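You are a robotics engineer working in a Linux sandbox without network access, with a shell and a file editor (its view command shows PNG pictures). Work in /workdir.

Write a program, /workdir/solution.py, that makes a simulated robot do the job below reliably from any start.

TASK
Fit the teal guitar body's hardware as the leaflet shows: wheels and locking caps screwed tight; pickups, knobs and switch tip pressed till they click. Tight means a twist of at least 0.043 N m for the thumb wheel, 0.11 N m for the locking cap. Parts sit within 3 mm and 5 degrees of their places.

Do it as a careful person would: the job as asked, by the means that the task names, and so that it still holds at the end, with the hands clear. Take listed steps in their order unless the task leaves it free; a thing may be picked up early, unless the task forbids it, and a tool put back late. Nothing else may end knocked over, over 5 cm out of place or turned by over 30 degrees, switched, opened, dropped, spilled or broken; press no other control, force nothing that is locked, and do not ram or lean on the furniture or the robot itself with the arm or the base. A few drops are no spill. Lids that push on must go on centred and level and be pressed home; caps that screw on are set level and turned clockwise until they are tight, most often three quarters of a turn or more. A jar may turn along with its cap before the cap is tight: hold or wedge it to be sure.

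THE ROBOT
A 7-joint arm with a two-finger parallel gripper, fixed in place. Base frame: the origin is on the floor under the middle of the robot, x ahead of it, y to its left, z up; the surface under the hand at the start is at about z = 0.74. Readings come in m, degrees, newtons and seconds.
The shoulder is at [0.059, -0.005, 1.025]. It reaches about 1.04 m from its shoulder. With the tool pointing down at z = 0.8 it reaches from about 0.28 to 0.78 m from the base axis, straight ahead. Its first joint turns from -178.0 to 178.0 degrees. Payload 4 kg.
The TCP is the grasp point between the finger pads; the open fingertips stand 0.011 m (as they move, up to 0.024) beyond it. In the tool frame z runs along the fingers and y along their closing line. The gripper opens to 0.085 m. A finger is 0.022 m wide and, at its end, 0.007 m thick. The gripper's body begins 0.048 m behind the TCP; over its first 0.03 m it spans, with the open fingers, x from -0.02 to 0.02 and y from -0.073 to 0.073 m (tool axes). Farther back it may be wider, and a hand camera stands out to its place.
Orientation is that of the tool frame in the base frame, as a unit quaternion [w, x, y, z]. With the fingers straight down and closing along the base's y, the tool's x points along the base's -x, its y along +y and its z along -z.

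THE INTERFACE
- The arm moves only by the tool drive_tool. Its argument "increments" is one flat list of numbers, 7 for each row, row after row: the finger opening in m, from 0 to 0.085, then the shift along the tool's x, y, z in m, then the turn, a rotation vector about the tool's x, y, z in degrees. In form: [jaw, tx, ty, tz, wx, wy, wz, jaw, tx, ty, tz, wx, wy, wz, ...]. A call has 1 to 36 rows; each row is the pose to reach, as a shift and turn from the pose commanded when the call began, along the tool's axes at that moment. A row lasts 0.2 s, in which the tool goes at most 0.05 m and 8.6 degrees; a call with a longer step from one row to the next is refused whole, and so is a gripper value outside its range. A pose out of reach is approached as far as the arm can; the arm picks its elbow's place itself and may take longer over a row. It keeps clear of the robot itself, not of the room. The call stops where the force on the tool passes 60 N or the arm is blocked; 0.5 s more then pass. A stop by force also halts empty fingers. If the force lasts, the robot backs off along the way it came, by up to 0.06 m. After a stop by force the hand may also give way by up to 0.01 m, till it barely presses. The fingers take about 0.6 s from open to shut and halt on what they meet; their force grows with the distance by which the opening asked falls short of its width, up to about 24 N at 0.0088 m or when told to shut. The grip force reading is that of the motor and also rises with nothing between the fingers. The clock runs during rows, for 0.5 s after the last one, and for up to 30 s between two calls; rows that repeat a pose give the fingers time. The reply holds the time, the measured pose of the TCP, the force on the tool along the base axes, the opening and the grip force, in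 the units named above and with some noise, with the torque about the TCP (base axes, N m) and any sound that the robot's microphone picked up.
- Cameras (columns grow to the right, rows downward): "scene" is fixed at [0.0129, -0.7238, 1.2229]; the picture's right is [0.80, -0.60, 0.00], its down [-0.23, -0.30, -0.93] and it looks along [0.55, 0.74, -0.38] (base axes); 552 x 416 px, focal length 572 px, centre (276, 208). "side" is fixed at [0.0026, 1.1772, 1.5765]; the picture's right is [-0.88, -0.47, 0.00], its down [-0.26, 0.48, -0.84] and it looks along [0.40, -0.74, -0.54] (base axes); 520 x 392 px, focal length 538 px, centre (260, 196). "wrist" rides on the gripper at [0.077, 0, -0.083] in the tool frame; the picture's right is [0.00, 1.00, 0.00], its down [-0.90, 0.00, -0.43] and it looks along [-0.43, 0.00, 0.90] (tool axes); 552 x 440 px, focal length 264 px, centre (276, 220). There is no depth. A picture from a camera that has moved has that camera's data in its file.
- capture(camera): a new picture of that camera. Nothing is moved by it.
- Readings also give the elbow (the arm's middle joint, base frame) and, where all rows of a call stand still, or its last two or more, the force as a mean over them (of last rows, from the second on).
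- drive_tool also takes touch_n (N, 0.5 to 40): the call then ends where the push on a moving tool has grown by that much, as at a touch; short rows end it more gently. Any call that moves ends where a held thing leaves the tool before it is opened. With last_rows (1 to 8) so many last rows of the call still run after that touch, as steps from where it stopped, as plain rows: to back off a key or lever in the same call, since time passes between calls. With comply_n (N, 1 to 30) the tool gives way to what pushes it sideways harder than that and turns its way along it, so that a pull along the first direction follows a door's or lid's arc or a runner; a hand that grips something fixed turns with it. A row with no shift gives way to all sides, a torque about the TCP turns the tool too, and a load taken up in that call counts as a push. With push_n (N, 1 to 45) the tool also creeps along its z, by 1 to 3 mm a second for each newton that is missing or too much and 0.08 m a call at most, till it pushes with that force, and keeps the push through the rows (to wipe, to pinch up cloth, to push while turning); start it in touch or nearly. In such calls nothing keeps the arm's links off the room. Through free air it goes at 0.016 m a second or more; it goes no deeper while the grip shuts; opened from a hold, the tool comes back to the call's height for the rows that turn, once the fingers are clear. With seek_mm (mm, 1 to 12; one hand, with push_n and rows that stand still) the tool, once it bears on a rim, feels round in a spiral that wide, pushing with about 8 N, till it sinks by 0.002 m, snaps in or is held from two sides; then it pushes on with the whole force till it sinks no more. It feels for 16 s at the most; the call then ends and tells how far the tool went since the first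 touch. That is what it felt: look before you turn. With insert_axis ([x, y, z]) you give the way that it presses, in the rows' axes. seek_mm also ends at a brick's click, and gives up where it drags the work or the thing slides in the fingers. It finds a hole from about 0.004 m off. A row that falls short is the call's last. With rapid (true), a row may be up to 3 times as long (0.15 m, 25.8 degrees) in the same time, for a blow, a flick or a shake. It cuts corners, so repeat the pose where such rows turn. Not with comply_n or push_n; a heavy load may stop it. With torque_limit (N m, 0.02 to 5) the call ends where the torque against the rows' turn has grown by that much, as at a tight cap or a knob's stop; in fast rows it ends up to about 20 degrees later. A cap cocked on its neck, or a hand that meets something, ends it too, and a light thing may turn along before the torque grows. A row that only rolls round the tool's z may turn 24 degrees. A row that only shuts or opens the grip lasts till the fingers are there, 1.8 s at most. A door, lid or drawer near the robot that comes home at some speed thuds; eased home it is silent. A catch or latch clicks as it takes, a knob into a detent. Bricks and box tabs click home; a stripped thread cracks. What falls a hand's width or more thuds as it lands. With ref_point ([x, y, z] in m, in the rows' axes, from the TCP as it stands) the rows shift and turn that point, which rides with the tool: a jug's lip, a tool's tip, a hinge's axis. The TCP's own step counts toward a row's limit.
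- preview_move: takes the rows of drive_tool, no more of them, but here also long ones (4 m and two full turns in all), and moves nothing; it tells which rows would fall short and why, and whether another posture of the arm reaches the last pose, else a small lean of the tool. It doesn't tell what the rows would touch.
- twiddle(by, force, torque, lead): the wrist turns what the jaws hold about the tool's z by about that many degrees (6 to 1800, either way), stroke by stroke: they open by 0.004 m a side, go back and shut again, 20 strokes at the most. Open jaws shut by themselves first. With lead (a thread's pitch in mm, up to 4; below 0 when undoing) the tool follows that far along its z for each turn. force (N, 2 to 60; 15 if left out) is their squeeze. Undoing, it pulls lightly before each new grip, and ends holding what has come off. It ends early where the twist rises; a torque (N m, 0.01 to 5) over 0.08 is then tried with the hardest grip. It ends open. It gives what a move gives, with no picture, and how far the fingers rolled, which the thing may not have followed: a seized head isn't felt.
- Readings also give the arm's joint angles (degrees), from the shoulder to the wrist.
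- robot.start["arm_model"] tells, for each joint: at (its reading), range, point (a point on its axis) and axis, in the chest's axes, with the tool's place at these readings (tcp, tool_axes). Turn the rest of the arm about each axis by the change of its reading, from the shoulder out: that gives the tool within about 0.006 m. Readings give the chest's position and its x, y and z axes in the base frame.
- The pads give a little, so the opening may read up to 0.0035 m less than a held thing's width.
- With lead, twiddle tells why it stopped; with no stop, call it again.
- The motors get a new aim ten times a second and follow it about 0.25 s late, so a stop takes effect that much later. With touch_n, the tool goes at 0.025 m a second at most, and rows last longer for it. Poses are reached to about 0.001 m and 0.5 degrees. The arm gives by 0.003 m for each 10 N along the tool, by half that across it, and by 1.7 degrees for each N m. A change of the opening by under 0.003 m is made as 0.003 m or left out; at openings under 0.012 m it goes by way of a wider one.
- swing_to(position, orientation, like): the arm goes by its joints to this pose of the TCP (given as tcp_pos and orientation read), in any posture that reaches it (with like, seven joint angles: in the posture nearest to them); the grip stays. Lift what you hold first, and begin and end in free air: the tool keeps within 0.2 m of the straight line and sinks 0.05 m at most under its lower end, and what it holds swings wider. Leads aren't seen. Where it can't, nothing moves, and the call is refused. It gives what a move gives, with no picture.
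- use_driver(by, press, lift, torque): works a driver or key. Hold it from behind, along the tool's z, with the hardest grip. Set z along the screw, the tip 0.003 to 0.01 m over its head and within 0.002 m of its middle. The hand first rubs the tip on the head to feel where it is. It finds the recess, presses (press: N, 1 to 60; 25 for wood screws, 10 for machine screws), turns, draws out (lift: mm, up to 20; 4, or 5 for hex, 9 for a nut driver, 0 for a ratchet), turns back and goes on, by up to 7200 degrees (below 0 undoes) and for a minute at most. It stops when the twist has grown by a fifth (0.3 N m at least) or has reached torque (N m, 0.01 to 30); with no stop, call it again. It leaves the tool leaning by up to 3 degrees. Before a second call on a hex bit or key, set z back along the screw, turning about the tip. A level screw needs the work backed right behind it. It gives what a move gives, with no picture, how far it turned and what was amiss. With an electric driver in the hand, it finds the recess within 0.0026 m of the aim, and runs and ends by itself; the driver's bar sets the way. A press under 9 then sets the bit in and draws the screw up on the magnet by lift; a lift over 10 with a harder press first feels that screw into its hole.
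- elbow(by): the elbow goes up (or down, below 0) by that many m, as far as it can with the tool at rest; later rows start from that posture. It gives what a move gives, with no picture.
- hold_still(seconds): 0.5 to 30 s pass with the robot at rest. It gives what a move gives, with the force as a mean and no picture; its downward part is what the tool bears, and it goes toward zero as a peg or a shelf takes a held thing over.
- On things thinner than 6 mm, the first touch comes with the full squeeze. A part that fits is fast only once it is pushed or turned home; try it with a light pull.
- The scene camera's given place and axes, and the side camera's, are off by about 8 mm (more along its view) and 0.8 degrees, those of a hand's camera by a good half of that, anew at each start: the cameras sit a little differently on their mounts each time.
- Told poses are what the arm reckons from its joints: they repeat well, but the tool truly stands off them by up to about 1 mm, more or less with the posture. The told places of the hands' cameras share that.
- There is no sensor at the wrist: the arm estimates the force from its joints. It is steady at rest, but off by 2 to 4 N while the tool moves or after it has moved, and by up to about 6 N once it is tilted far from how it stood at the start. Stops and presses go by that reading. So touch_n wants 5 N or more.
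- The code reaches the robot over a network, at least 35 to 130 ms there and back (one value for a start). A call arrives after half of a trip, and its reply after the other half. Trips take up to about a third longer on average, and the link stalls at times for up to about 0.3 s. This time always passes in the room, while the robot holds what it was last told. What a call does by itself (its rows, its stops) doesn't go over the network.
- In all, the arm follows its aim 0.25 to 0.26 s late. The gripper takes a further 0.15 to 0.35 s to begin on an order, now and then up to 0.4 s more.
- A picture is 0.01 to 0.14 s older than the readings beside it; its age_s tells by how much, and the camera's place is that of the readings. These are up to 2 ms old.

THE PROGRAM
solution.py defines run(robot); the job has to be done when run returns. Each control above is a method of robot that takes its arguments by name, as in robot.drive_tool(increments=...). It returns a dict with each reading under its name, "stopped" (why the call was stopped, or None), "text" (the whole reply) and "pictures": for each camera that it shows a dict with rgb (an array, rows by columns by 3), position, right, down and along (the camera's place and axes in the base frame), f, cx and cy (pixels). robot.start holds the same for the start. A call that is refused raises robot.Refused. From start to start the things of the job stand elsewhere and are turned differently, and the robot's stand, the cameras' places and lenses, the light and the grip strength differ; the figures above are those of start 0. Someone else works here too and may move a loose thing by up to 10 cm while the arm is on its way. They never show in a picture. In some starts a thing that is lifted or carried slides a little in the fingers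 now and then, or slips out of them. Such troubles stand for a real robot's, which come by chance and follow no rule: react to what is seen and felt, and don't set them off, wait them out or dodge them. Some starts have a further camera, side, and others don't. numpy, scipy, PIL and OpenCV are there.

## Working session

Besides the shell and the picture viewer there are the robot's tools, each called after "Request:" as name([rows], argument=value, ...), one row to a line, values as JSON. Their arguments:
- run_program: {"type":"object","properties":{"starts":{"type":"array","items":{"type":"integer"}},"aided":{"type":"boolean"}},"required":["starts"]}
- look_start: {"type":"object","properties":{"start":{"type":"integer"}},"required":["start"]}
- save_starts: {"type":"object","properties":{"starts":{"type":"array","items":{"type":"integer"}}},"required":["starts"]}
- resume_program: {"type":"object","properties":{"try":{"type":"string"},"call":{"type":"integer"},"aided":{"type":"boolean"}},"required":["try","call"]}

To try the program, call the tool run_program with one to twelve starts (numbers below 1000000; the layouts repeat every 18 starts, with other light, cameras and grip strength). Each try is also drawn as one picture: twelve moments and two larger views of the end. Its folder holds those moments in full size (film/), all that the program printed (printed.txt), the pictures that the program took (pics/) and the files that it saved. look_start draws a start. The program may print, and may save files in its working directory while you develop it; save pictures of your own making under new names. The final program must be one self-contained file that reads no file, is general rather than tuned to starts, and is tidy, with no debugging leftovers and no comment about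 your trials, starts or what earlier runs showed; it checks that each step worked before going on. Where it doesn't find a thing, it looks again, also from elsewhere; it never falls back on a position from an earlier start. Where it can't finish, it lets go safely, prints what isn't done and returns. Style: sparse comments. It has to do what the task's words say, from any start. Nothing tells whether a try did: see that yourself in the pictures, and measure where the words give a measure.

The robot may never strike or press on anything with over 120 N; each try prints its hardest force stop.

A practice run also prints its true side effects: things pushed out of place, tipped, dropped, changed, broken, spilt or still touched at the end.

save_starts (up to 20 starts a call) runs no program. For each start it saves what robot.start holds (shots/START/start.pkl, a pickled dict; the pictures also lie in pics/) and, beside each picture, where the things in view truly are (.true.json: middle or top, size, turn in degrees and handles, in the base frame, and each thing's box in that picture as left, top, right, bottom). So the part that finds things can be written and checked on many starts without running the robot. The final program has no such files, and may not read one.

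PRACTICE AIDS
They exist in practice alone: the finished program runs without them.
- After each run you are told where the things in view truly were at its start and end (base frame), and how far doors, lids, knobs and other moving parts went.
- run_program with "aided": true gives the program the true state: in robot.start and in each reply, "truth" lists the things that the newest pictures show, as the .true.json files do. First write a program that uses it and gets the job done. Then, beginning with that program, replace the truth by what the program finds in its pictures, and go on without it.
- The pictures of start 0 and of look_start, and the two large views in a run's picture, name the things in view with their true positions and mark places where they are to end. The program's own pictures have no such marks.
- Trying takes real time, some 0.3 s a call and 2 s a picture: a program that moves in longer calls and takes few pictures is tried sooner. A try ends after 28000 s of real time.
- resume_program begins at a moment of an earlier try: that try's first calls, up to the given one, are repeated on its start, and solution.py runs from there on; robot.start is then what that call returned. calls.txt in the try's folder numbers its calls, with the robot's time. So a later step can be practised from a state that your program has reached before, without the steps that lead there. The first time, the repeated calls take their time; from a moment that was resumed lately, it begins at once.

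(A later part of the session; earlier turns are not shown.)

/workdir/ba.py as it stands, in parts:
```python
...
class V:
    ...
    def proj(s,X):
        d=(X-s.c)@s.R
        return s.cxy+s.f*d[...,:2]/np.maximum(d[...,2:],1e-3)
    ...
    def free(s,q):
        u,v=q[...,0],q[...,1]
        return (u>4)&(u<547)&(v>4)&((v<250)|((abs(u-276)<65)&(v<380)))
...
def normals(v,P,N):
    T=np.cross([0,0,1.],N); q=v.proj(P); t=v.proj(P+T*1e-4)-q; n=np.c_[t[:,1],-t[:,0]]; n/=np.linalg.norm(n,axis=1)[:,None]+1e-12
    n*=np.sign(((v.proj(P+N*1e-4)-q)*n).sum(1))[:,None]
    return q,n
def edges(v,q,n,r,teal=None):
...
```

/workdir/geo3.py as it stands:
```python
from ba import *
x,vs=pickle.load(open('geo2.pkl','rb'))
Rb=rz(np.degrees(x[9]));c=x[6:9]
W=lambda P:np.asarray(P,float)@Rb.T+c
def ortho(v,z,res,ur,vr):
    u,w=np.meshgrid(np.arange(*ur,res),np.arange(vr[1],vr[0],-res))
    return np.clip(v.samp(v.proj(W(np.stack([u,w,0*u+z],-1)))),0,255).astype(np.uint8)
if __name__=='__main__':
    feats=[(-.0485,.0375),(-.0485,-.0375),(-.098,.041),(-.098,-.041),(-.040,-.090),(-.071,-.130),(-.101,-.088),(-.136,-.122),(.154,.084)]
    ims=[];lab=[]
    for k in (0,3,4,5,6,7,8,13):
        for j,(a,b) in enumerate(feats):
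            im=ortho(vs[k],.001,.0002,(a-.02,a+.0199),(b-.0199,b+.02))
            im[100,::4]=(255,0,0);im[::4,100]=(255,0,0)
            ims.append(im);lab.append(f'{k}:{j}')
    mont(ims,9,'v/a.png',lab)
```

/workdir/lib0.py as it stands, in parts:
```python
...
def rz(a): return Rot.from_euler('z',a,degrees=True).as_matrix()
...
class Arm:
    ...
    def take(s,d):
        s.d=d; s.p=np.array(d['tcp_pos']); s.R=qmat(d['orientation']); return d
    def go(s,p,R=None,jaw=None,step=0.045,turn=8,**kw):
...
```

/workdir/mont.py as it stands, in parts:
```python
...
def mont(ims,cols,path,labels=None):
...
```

View /workdir/v/a.png

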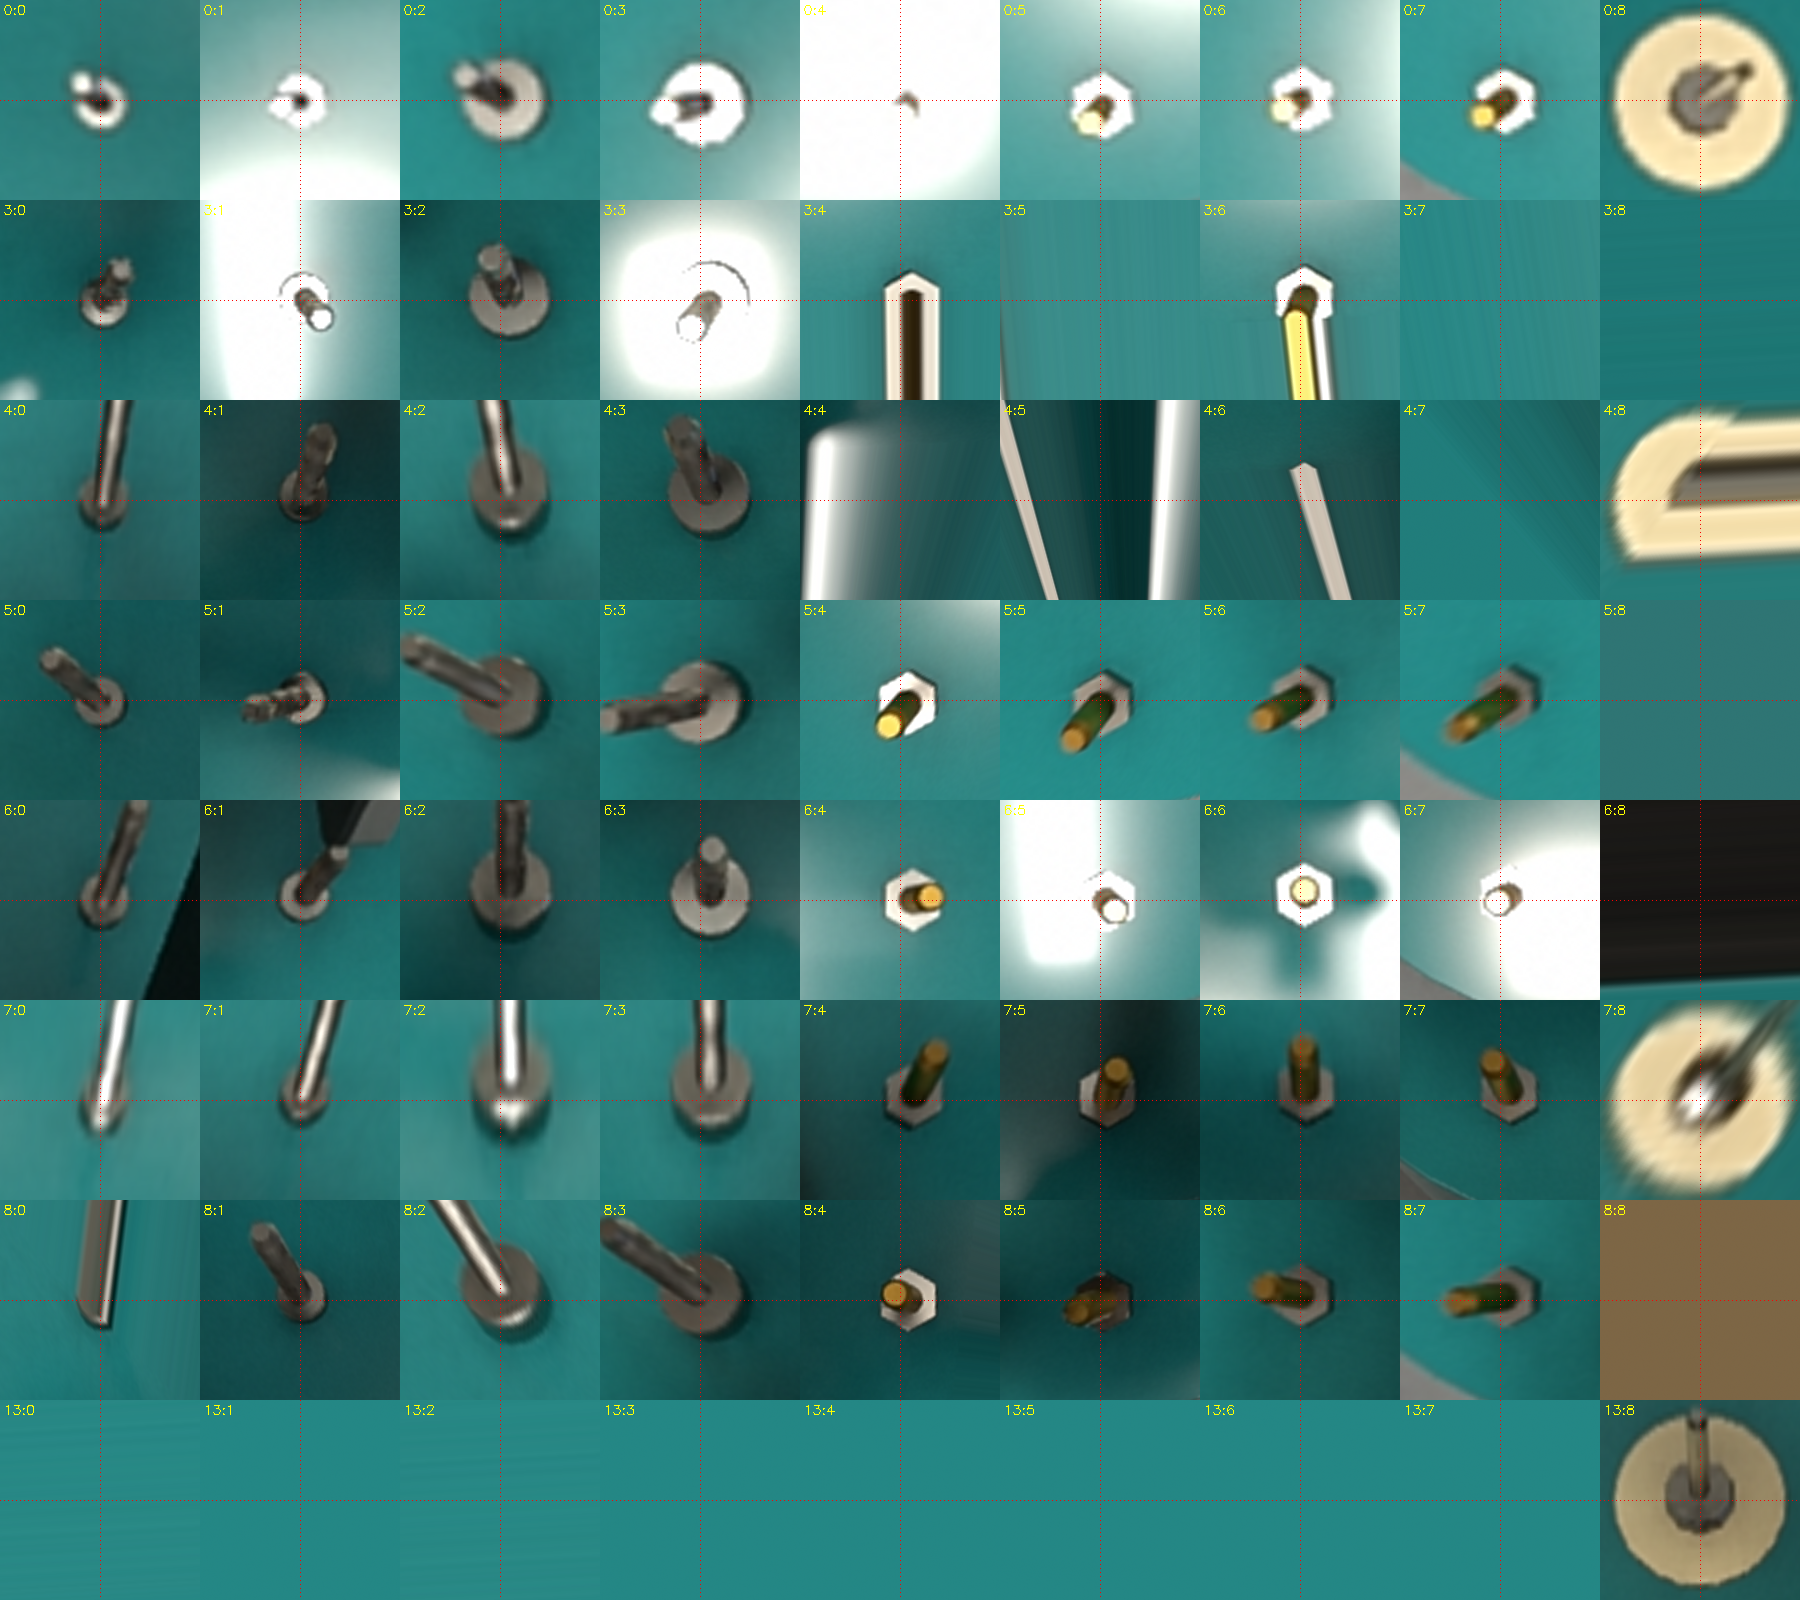

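```bash
cd /workdir; cat > geo4.py <<'E'
from geo3 import *
posts=[(-.048,.0375,.002,.022,.0048,.002),(-.048,-.0375,.002,.022,.0048,.002),(-.096,.0415,.0025,.024,.008,.003),(-.096,-.0415,.0025,.024,.008,.003),
(-.038,-.090,.0025,.012,0,0),(-.070,-.130,.0025,.012,0,0),(-.100,-.088,.0025,.012,0,0),(-.134,-.122,.0025,.012,0,0),(.154,.084,.0018,.02,.0068,.003)]
def pts(v,g,collar):
    cb=(v.c-c)@Rb; d=np.array([g[0],g[1]])-cb[:2]; a0=np.arctan2(d[1],d[0])
    a=a0+np.linspace(-1.1,1.1,9); N=np.c_[np.cos(a),np.sin(a),0*a]; P=[N*g[2]+[g[0],g[1],g[3]]]; Ns=[N]
    for sg in (-1,1):
        n=np.array([np.cos(a0+sg*np.pi/2),np.sin(a0+sg*np.pi/2),0])
        z=np.linspace(.6,.95,4)*g[3]; P.append(np.c_[0*z+g[0],0*z+g[1],z]+n*g[2]); Ns.append(np.tile(n,(4,1)))
    if collar:
        a=a0+np.r_[np.linspace(.9,1.5,4),-np.linspace(.9,1.5,4)]; N=np.c_[np.cos(a),np.sin(a),0*a]; P.append(N*g[4]+[g[0],g[1],g[5]]); Ns.append(N)
    return W(np.vstack(P)),np.vstack(Ns)@Rb.T
for g in posts:
    g=np.array(g); col=g[4]>0
    for r in (4,3,2,1.5,1.5):
        obs=[]
        for v in vs:
            P,N=pts(v,g,col); q,n=normals(v,P,N); e,gr=edges(v,q,n,r); ok=v.free(q)&(gr>12)&(np.linalg.norm(P[0]-v.c)<.25)&(np.linalg.norm(q[0]-v.proj(W([g[0],g[1],0])))>10); obs.append((ok,e[ok],n[ok]))
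        g0=g.copy()
        s=least_squares(lambda g:np.concatenate([((v.proj(pts(v,g,col)[0][ok])-e)*n).sum(1) for v,(ok,e,n) in zip(vs,obs)]+[(g-g0)*10]),g,loss='soft_l1',f_scale=.3,x_scale=1e-3); g=s.x
    print((g*1e3).round(2),len(s.fun),np.median(abs(s.fun)).round(2))
E
python3 geo4.py
```

```text
[-48.06  37.03   1.52  21.14   4.77   1.64] 157 0.28
[-48.08 -36.96   2.36  19.95   4.71   2.09] 203 0.28
[-95.96  40.81   2.63  19.87   7.65   4.  ] 146 0.31
[-96.02 -41.02   2.82  22.87   7.51   4.55] 148 0.22
[-38.02 -90.09   2.8   10.03   0.     0.  ] 91 0.3
[ -69.95 -130.01    2.84   10.41    0.      0.  ] 57 0.12
[-99.93 -87.02   2.83  10.28   0.     0.  ] 60 0.04
[-133.79 -121.04    2.82   10.13    0.      0.  ] 57 0.12
[153.92  84.16   1.95  17.42   7.01   2.03] 92 0.17
```

```bash
cd /workdir; cat > fk.py <<'E'
import pickle,numpy as np
from scipy.spatial.transform import Rotation as Rot
def fk(m,q):
    R=np.eye(3);t=np.zeros(3);pts=[]
    for a,p,d in zip(m['axis'],m['point'],np.array(q)-m['at']):
        pts.append(R@p+t)
        Q=Rot.from_rotvec(np.array(a)*np.radians(d)).as_matrix(); t=t+R@(p-Q@p); R=R@Q
    return R@m['tcp']+t,R@np.array(m['tool_axes']).T,pts
if __name__=='__main__':
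    for s in range(18):
        d=pickle.load(open(f'shots/{s}/start.pkl','rb')); print(s,d['joint angles'],d['elbow'],d['orientation'])
    m=d['arm_model']; p,R,pts=fk(m,[0,0,0,0,0,0,0]); print(p.round(4),R.round(2),np.round(pts,4))
    p,R,pts=fk(m,[0,30,0,90,0,60,0]); print(p.round(4),R.round(2))
E
python3 fk.py; python3 - <<'E'
import pickle
for n in ['body0','body1','body2','body5','part00','part01','part04','part10','part16','part18','part25']:
    d=pickle.load(open(f'/workdir/runs/003_start5/{n}.pkl','rb'))['reading']; print(n,d['tcp_pos'],d['joint angles'],[l for l in d['text'].split('\n') if 'allow' in l or 'short' in l or 'reach' in l])
print(d.keys())
E
```

```text
0 [-8.3, 27.6, 36.6, 75.5, -16.1, 82.0, -136.2] [0.2549, -0.0351, 1.396] [0.0, 0.001, 1.0, 0.0]
1 [-42.3, 16.7, 2.5, 87.4, -0.8, 75.9, -135.0] [0.1461, -0.0861, 1.428] [0.0, 0.0, 1.0, 0.0]
2 [35.9, 16.2, -3.7, 77.1, 1.0, 86.6, 140.4] [0.158, 0.0642, 1.4288] [0.001, 0.001, 1.0, 0.001]
3 [9.8, 17.0, 32.5, 81.3, -9.1, 84.4, -157.7] [0.1849, 0.0151, 1.426] [0.0, 0.002, 1.0, 0.0]
4 [-29.8, 32.5, -65.2, 82.7, 29.4, 83.3, 144.7] [0.2471, -0.118, 1.383] [0.0, 0.001, 1.0, 0.0]
5 [-46.4, 36.5, -89.8, 82.7, 36.7, 95.7, 140.8] [0.2201, -0.1861, 1.3671] [0.0, 0.001, 1.0, 0.0]
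6 [-26.6, 34.8, -52.9, 79.2, 27.6, 79.4, 153.9] [0.267, -0.1131, 1.373] [-0.001, -0.001, 1.0, 0.0]
7 [50.1, 30.8, 95.6, 87.0, -30.8, 95.4, -136.8] [0.211, 0.1611, 1.3831] [0.0, 0.0, 1.0, 0.0]
8 [15.4, 30.8, -22.8, 75.6, 11.8, 75.8, 141.9] [0.267, 0.0511, 1.3873] [0.0, 0.001, 1.0, 0.0]
9 [-30.0, 24.8, -68.8, 83.0, 23.1, 87.8, 142.1] [0.2041, -0.094, 1.4091] [0.0, 0.001, 1.0, 0.0]
10 [33.8, 26.7, -6.6, 75.1, 3.0, 78.4, 139.7] [0.22, 0.1001, 1.4009] [0.0, 0.0, 1.0, 0.0]
11 [27.5, 19.5, -15.2, 89.8, 5.3, 71.4, 136.4] [0.186, 0.0591, 1.4221] [0.0, 0.0, 1.0, 0.0]
12 [42.4, 15.5, -7.0, 96.8, 2.1, 67.8, 130.2] [0.1461, 0.0719, 1.43] [0.001, -0.001, 1.0, 0.0]
13 [55.5, 16.6, -0.7, 94.7, 0.3, 68.6, 123.7] [0.1328, 0.0959, 1.4279] [0.001, 0.002, 1.0, 0.001]
14 [35.0, 17.3, -8.7, 86.9, 2.7, 76.0, 136.0] [0.1649, 0.067, 1.4269] [0.0, 0.0, 1.0, 0.0]
15 [-35.8, 29.8, -62.9, 79.4, 26.3, 86.5, 154.6] [0.22, -0.1272, 1.3929] [0.0, 0.0, 1.0, 0.0]
16 [-32.3, 24.9, -64.6, 89.8, 22.7, 79.8, 145.6] [0.2001, -0.099, 1.409] [0.0, 0.0, 1.0, 0.0]
17 [-4.4, 28.3, 36.9, 78.9, -16.9, 78.2, -138.6] [0.2619, -0.022, 1.394] [0.001, 0.0, 1.0, 0.0]
[0.06   0.0014 1.0446] [[-1. -0.  0.]
 [ 0. -1.  0.]
 [ 0.  0.  1.]] [[ 0.06    0.     -0.1284]
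 [ 0.06   -0.0054  0.    ]
 [ 0.06   -0.0118  0.2104]
 [ 0.06   -0.0054  0.4207]
 [ 0.06    0.001   0.6291]
 [ 0.06    0.0012  0.7351]
 [ 0.0601  0.0014  0.9025]]
[ 0.5427  0.0014 -0.1023] [[ 1.  0. -0.]
 [ 0. -1. -0.]
 [-0.  0. -1.]]
body0 [0.5049, 0.0317, 0.9896] [-32.1, 49.5, -76.6, 78.4, 41.2, 95.1, 139.2] ["joints allow a turn about the tool's z of: [360.0, -50.0]"]
body1 [0.4838, -0.0054, 0.99] [-45.3, 39.4, -68.7, 87.6, 27.0, 79.6, 96.0] ["joints allow a turn about the tool's z of: [310.0, -110.0]"]
body2 [0.4832, 0.0689, 0.9889] [-25.2, 59.3, -96.6, 85.8, 59.1, 108.2, 175.2] ["joints allow a turn about the tool's z of: [360.0, 0.0]"]
body5 [0.4612, 0.1175, 0.8953] [-26.8, 104.2, -140.7, 114.5, 85.3, 116.9, 175.3] ['out of reach, approached as far as the arm can: row 1 (row 1: joint 6, 7 at its end (1 is at the shoulder); short by 0.027 m and 2.0 degrees)', "joints allow a turn about the tool's z of: [360.0, 0.0]"]
part00 [0.5628, 0.2978, 0.8074] [5.1, 80.1, -82.7, 54.7, 66.4, 96.2, 120.3] ["joints allow a turn about the tool's z of: [340.0, -50.0]"]
part01 [0.5168, 0.3058, 0.8306] [-11.1, 73.7, -86.9, 108.8, 97.6, 69.0, 117.9] ["joints allow a turn about the tool's z of: [300.0, -50.0]"]
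part04 [0.6712, 0.2669, 0.8421] [21.4, 81.4, -77.6, 1.8, 72.3, 109.0, 154.9] ['out of reach, approached as far as the arm can: row 2 (row 2: joint 4 at its end (1 is at the shoulder); short by 0.013 m and 1.0 degrees)', "joints allow a turn about the tool's z of: [320.0, -20.0]"]
part10 [0.675, -0.1494, 0.8971] [-27.3, 79.5, -103.9, 35.7, 92.8, 114.1, 175.2] ['out of reach, approached as far as the arm can: row 1 (row 1: joint 7 at its end (1 is at the shoulder); short by 0.03 m and 2.0 degrees)', "joints allow a turn about the tool's z of: [350.0, 0.0]"]
part16 [0.4425, -0.3634, 0.8765] [-67.9, 82.5, -104.7, 71.7, 86.2, 117.5, 175.4] ['out of reach, approached as far as the arm can: row 1 (row 1: joint 6, 7 at its end (1 is at the shoulder); short by 0.013 m and 0.0 degrees)', "joints allow a turn about the tool's z of: [360.0, 0.0]"]
part18 [0.6075, -0.3509, 0.8976] [-47.4, 79.4, -103.7, 41.5, 95.9, 110.4, 175.4] ['out of reach, approached as far as the arm can: row 1 (row 1: joint 7 at its end (1 is at the shoulder); short by 0.04 m and 5.0 degrees)', "joints allow a turn about the tool's z of: [350.0, 0.0]"]
part25 [0.5001, -0.2942, 0.8301] [-75.6, 67.3, -81.2, 112.5, 97.3, 67.9, 99.2] ["joints allow a turn about the tool's z of: [280.0, -70.0]"]
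dict_keys(['stopped', 'text', 'time', 'tcp_pos', 'orientation', 'wrist_force', 'moment', 'grip_width', 'grip_force', 'joint angles', 'elbow', "joints allow a turn about the tool's z of", 'chest position', 'chest axes', 'truth', 'pictures'])
```

View /workdir/runs/003_start5/film.png

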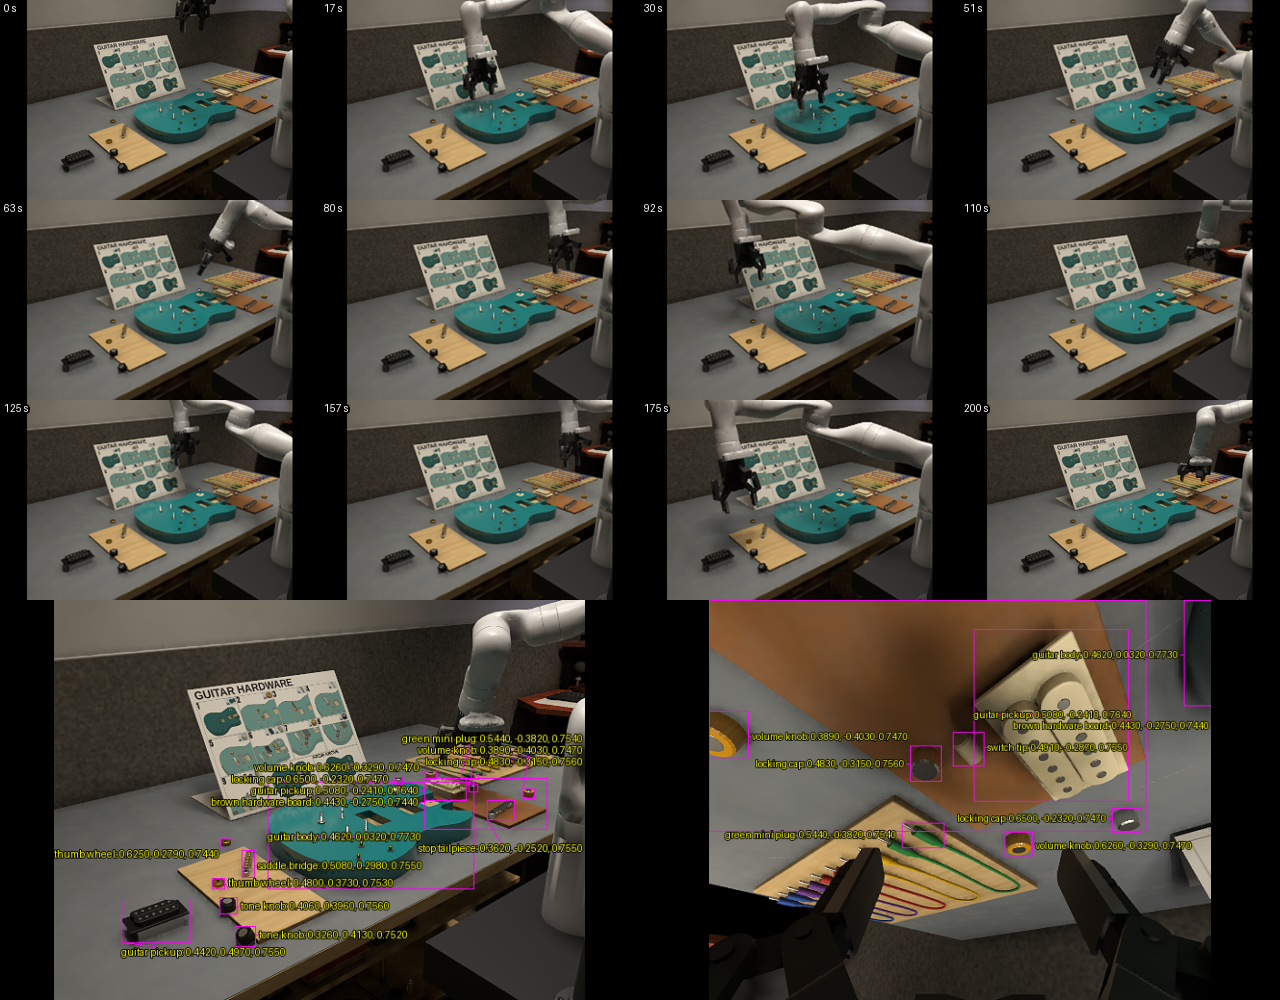

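```bash
cd /workdir; cat > geo5.py <<'E'
from geo3 import *
from scipy.ndimage import gaussian_filter1d as gf
res=.0005
ms=[]
for k in (0,1,2):
    im=ortho(vs[k],0,res,(-.23,.23),(-.18,.18)).astype(int)
    ms.append(im)
t=[((im[...,1]+im[...,2])/2-im[...,0]) for im in ms]
u,w=np.meshgrid(np.arange(-.23,.23,res),np.arange(.18,-.18,-res))
ok=[vs[k].free(vs[k].proj(W(np.stack([u,w,0*u],-1))))|(k==0)&(w>-.1)&(ms[0].sum(2)>200) for k in (0,1,2)]
m=np.zeros_like(t[0],bool)
for a,o in zip(t,ok): m|=(a>24)&o
m=cv2.morphologyEx(m.astype(np.uint8),cv2.MORPH_OPEN,np.ones((3,3)))
cs,_=cv2.findContours(m,cv2.RETR_EXTERNAL,cv2.CHAIN_APPROX_NONE); C=max(cs,key=len)[:,0].astype(float)
C=np.c_[-.23+C[:,0]*res,.18-C[:,1]*res]
C=gf(C,5,axis=0,mode='wrap')[::6]
def nrm(C):
    T=np.roll(C,-1,0)-np.roll(C,1,0);T/=np.linalg.norm(T,axis=1)[:,None]; return np.c_[T[:,1],-T[:,0]]
if cv2.contourArea(C.astype(np.float32),True)<0: C=C[::-1]
for it in range(4):
    N=nrm(C); D=[]
    for v in vs:
        P=W(np.c_[C,0*C[:,0]]);Nw=np.c_[N,0*N[:,0]]@Rb.T
        q,n=normals(v,P,Nw); e,g=edges(v,q,n,3,-np.ones(len(q))); sc=((v.proj(P+Nw*1e-3)-q)*n).sum(1)
        d=((e-q)*n).sum(1)/sc*1e-3
        D.append(np.where(v.free(q)&(g>15)&(((v.c-P)*Nw).sum(1)<0)&(sc>.6),d,np.nan))
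    d=np.nan_to_num(np.nanmedian(D,0)); C=gf(C+N*d[:,None],.6,axis=0,mode='wrap')
    print(np.nanmedian(np.nanstd(D,0)),abs(d).mean())
np.save('outline.npy',C)
im=ms[0].astype(np.uint8).copy()
for i,p in enumerate(C):
    q=(int((p[0]+.23)/res),int((.18-p[1])/res)); cv2.circle(im,q,1,(255,0,0),-1)
    if i%10==0: cv2.putText(im,str(i),q,0,.35,(255,255,0),1)
g=[]
for s,box in ((12,(0,0,130,130)),(14,(30,0,160,130)),(0,(270,0,440,170)),(8,(130,0,260,130))):
    i=cv2.imread(f'shots/{s}/pics/000_scene.png')[box[1]:box[3],box[0]:box[2],::-1]; g.append(cv2.resize((255*(i/255)**.5).astype(np.uint8),(360,360),interpolation=cv2.INTER_CUBIC))
mont([im,np.vstack([np.hstack(g[:2]),np.hstack(g[2:])])],2,'v/a.png')
E
python3 geo5.py 2>&1 | grep -v Warn
```

```text
  d=np.nan_to_num(np.nanmedian(D,0)); C=gf(C+N*d[:,None],.6,axis=0,mode='wrap')
  var = nanvar(a, axis=axis, dtype=dtype, out=out, ddof=ddof,
0.00029578049856719777 0.0008058130735261308
0.0002987069967915019 6.774390843974633e-05
0.0002916602915716371 5.37770373627751e-05
0.00029656432891384356 5.025374003049996e-05
```

View /workdir/v/a.png

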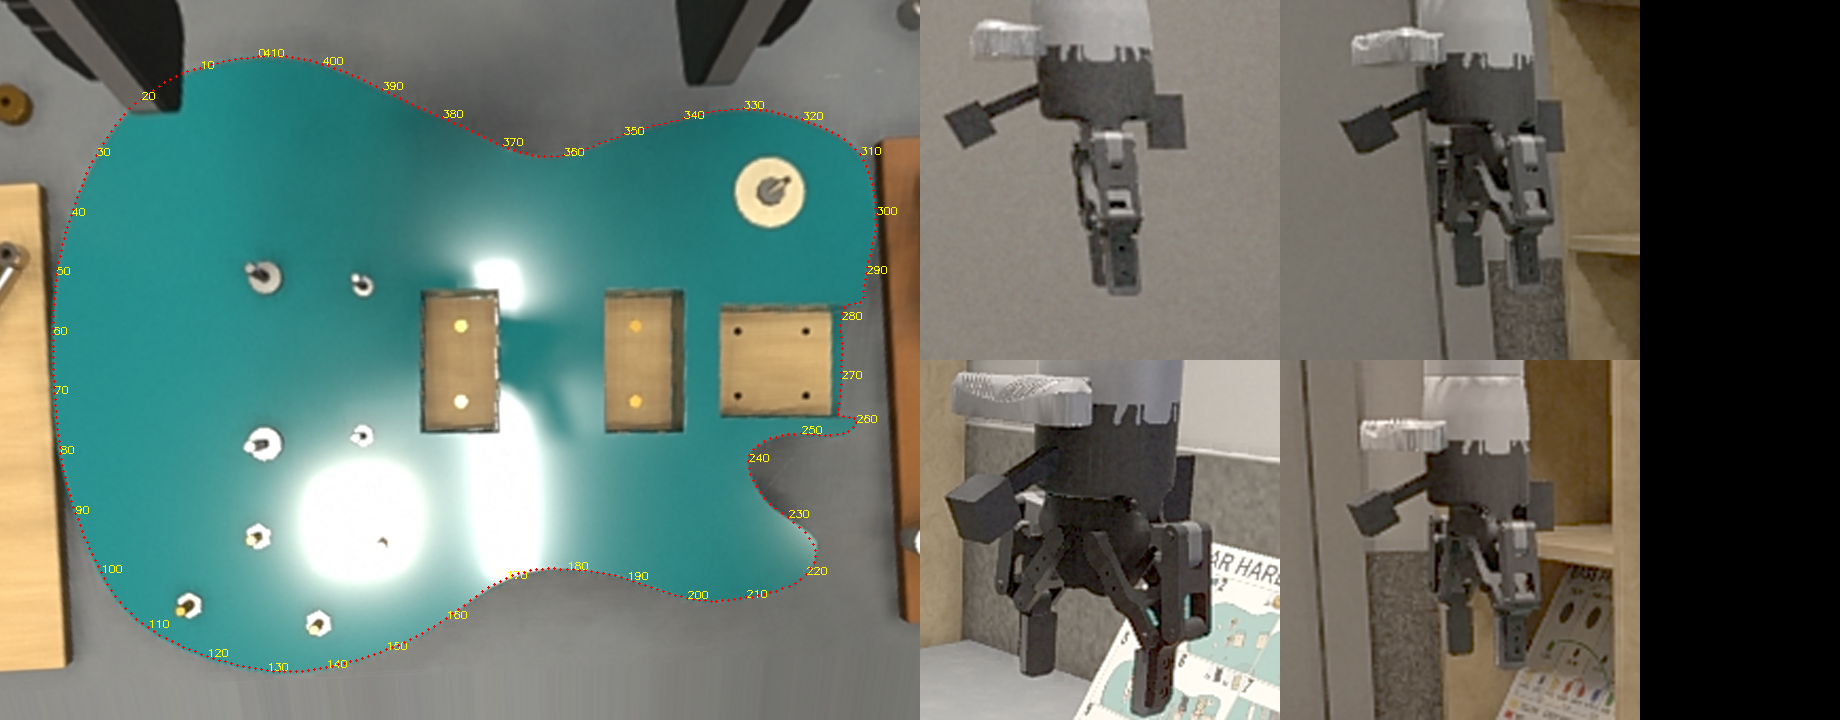

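```bash
cd /workdir; cat lib0.py > solution.py; cat >> solution.py <<'E'
def tool(yaw): return rz(yaw)@np.diag([1.,-1,-1])
def quat(R):
    q=Rot.from_matrix(R).as_quat(); return [float(q[3]),*map(float,q[:3])]
def run(robot):
    a=Arm(robot)
    d=a.take(robot.swing_to(position=[0.45,0,1.05],orientation=quat(tool(0)),like=[0,20,0,80,0,80,0]))
    print(d['text'])
    def rep(n,t=None): print(n,a.d['time'],a.d['tcp_pos'] if t is None else np.round((a.p-t)*1e3,1),a.d['orientation'],a.d['wrist_force'],a.d['moment'],a.d['grip_width'],a.d['grip_force'],a.d['joint angles'],a.d['stopped'])
    for t,y in (([0.5,0.2,0.9],0),([0.6,-0.2,0.9],70),([0.35,0.0,0.85],-70)):
        t=np.array(t)
        a.go(t,tool(y)); rep('go',t)
        for k in range(2): a.take(robot.hold_still(seconds=0.5)); rep('hold',t)
        for k in range(3): a.go(t,tool(y)); rep('again',t)
        for dx in (0.0003,0.0006,0.0009,0.0003): a.go(t+[dx,dx,dx],tool(y)); rep(f'small{dx}',t)
    t=np.array([0.40,-0.5,0.85]); a.go([.35,0,.95]); a.go(t+[0,0,.1],tool(-50)); a.go(t)
    for j in (0.085,0.06,0.04,0.025,0.012,0.0):
        a.go(t+[0,0,-0.075],jaw=j); a.take(robot.hold_still(seconds=0.5)); rep(f'jaw{j}')
        a.go(t+[0,0,-0.105],step=0.002,touch_n=5); rep('touch')
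        a.take(robot.hold_still(seconds=0.5)); rep('hold')
        a.go(t+[0,0,-0.075])
    print(a.d['text'])
    print(robot.preview_move(increments=[0.04,0.5,0,0,0,0,0]))
    print(robot.preview_move(increments=[0.04,0.0,0,-0.1,0,0,0]))
    print(robot.preview_move(increments=[0.04,0.0,0,-0.1,0,0,200]))
E
```

```text
(no output)
```

Request:
run_program(starts=[5])

```text
start 5: the program ran to its end; ended at 89 s after 67 calls; force stops 0; side effects: none; picture: runs/004_start5/film.png
truly, at the start (base frame, m): guitar body middle [0.462, 0.032, 0.773], turned -93.0 degrees; saddle bridge middle [0.508, 0.298, 0.755], turned -127.0 degrees; stop tailpiece middle [0.362, -0.252, 0.755], turned -172.0 degrees; thumb wheel middle [0.625, 0.279, 0.744], turned 26.0 degrees; locking cap middle [0.483, -0.315, 0.756], turned -90.0 degrees; thumb wheel middle [0.48, 0.373, 0.753], turned -90.0 degrees; locking cap middle [0.65, -0.232, 0.747], turned -122.0 degrees; guitar pickup middle [0.508, -0.241, 0.764], turned -90.0 degrees; guitar pickup middle [0.442, 0.497, 0.755], turned 178.0 degrees; volume knob middle [0.389, -0.403, 0.747], turned -38.0 degrees; volume knob middle [0.626, -0.329, 0.747], turned 178.0 degrees; tone knob middle [0.406, 0.396, 0.756], turned -142.0 degrees; tone knob middle [0.326, 0.413, 0.752], turned 3.0 degrees; switch tip middle [0.491, -0.287, 0.755], turned -5.0 degrees; guitar leaflet middle [0.811, 0.008, 0.873], turned -89.0 degrees
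truly, at the end (base frame, m): guitar body middle [0.462, 0.032, 0.773], turned -93.0 degrees; saddle bridge middle [0.508, 0.298, 0.755], turned -127.0 degrees; stop tailpiece middle [0.362, -0.252, 0.755], turned -172.0 degrees; thumb wheel middle [0.625, 0.279, 0.744], turned 26.0 degrees; locking cap middle [0.483, -0.315, 0.756], turned -90.0 degrees; thumb wheel middle [0.48, 0.373, 0.753], turned -90.0 degrees; locking cap middle [0.65, -0.232, 0.747], turned -122.0 degrees; guitar pickup middle [0.508, -0.241, 0.764], turned -90.0 degrees; guitar pickup middle [0.442, 0.497, 0.755], turned 178.0 degrees; volume knob middle [0.389, -0.403, 0.747], turned -38.0 degrees; volume knob middle [0.626, -0.329, 0.747], turned 178.0 degrees; tone knob middle [0.406, 0.396, 0.756], turned -142.0 degrees; tone knob middle [0.326, 0.413, 0.752], turned 3.0 degrees; yellow mini plug middle [0.544, -0.488, 0.754], turned -90.0 degrees; red mini plug middle [0.544, -0.522, 0.754], turned -90.0 degrees; yellow mini plug middle [0.544, -0.452, 0.754], turned -90.0 degrees
as asked; the commanded pose now lies on the row's line, as far along as the tool got
hold 74.5 [0.4003, -0.4993, 0.764] [0.0, 0.906, -0.423, -0.002] [0.0, -1.2, -1.8] [0.18, -0.08, 0.1] 0.0251 0.0 [-48.6, 56.7, 14.7, 69.9, -14.9, 55.3, 15.5] None
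jaw0.012 77.4 [0.3997, -0.4999, 0.7752] [0.0, 0.906, -0.423, -0.002] [0.5, -1.7, -2.0] [0.38, 0.06, 0.02] 0.0119 0.0 [-48.7, 55.8, 14.9, 69.5, -14.6, 56.6, 15.4] None
touch 79.7 [0.3999, -0.5007, 0.7643] [-0.001, 0.906, -0.423, -0.002] [0.5, -0.6, 0.1] [0.12, 0.09, 0.01] 0.0119 0.0 [-48.8, 56.8, 14.7, 69.6, -14.8, 55.5, 15.5] stopped in row 8: the force on the tool changed by as much as was asked; the commanded pose now lies on the row's line, as far along as the tool got
hold 80.8 [0.3999, -0.5008, 0.7643] [0.0, 0.906, -0.423, -0.002] [0.4, -0.6, 0.1] [0.14, 0.09, 0.02] 0.0119 0.1 [-48.8, 56.8, 14.7, 69.6, -14.8, 55.5, 15.5] None
jaw0.0 84.0 [0.4, -0.5001, 0.7754] [0.0, 0.906, -0.423, -0.002] [0.0, -0.1, -0.1] [-0.02, 0.1, -0.06] 0.0 21.6 [-48.7, 55.8, 14.8, 69.5, -14.6, 56.6, 15.3] None
touch 86.4 [0.4, -0.5006, 0.764] [0.0, 0.906, -0.423, -0.002] [0.4, -0.4, 0.2] [0.1, 0.09, -0.01] 0.0 22.1 [-48.8, 56.8, 14.6, 69.6, -14.7, 55.5, 15.5] stopped in row 9: the force on the tool changed by as much as was asked; the commanded pose now lies on the row's line, as far along as the tool got
hold 87.5 [0.4001, -0.5007, 0.764] [0.0, 0.906, -0.423, -0.002] [0.4, -0.6, -0.1] [0.11, 0.06, -0.01] 0.0 21.7 [-48.8, 56.8, 14.6, 69.6, -14.7, 55.5, 15.5] None
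time: 88.3
tcp_pos: [0.3997, -0.4997, 0.775]
orientation: [0.0, 0.906, -0.423, -0.002]
wrist_force: [0.8, -0.7, -0.6]
moment: [0.16, 0.08, 0.0]
grip_width: 0.0
grip_force: 21.4
joint angles: [-48.7, 55.8, 14.7, 69.7, -14.5, 56.5, 15.4]
elbow: [0.286, -0.2659, 1.2601]
joints allow a turn about the tool's z of: [220.0, -200.0]
chest position: [-0.0, 0.0002, 1.0248]
chest axes: [[1.0, 0.0, 0.0], [0.0, 1.0, 0.0], [0.0, 0.0, 1.0]]
{'stopped': None, 'text': 'would fall short: row 1 (row 1: joint 4 at its end (1 is at the shoulder); short by 0.371 m and 0.0 degrees; no clear posture reaches the last pose from here)', 'would fall short': 'row 1 (row 1: joint 4 at its end (1 is at the shoulder); short by 0.371 m and 0.0 degrees; no clear posture reaches the last pose from here)', 'pictures': {}}
{'stopped': None, 'text': 'every row is in reach', 'every row is in reach': '', 'pictures': {}}
{'stopped': None, 'text': 'every row is in reach', 'every row is in reach': '', 'pictures': {}}
```

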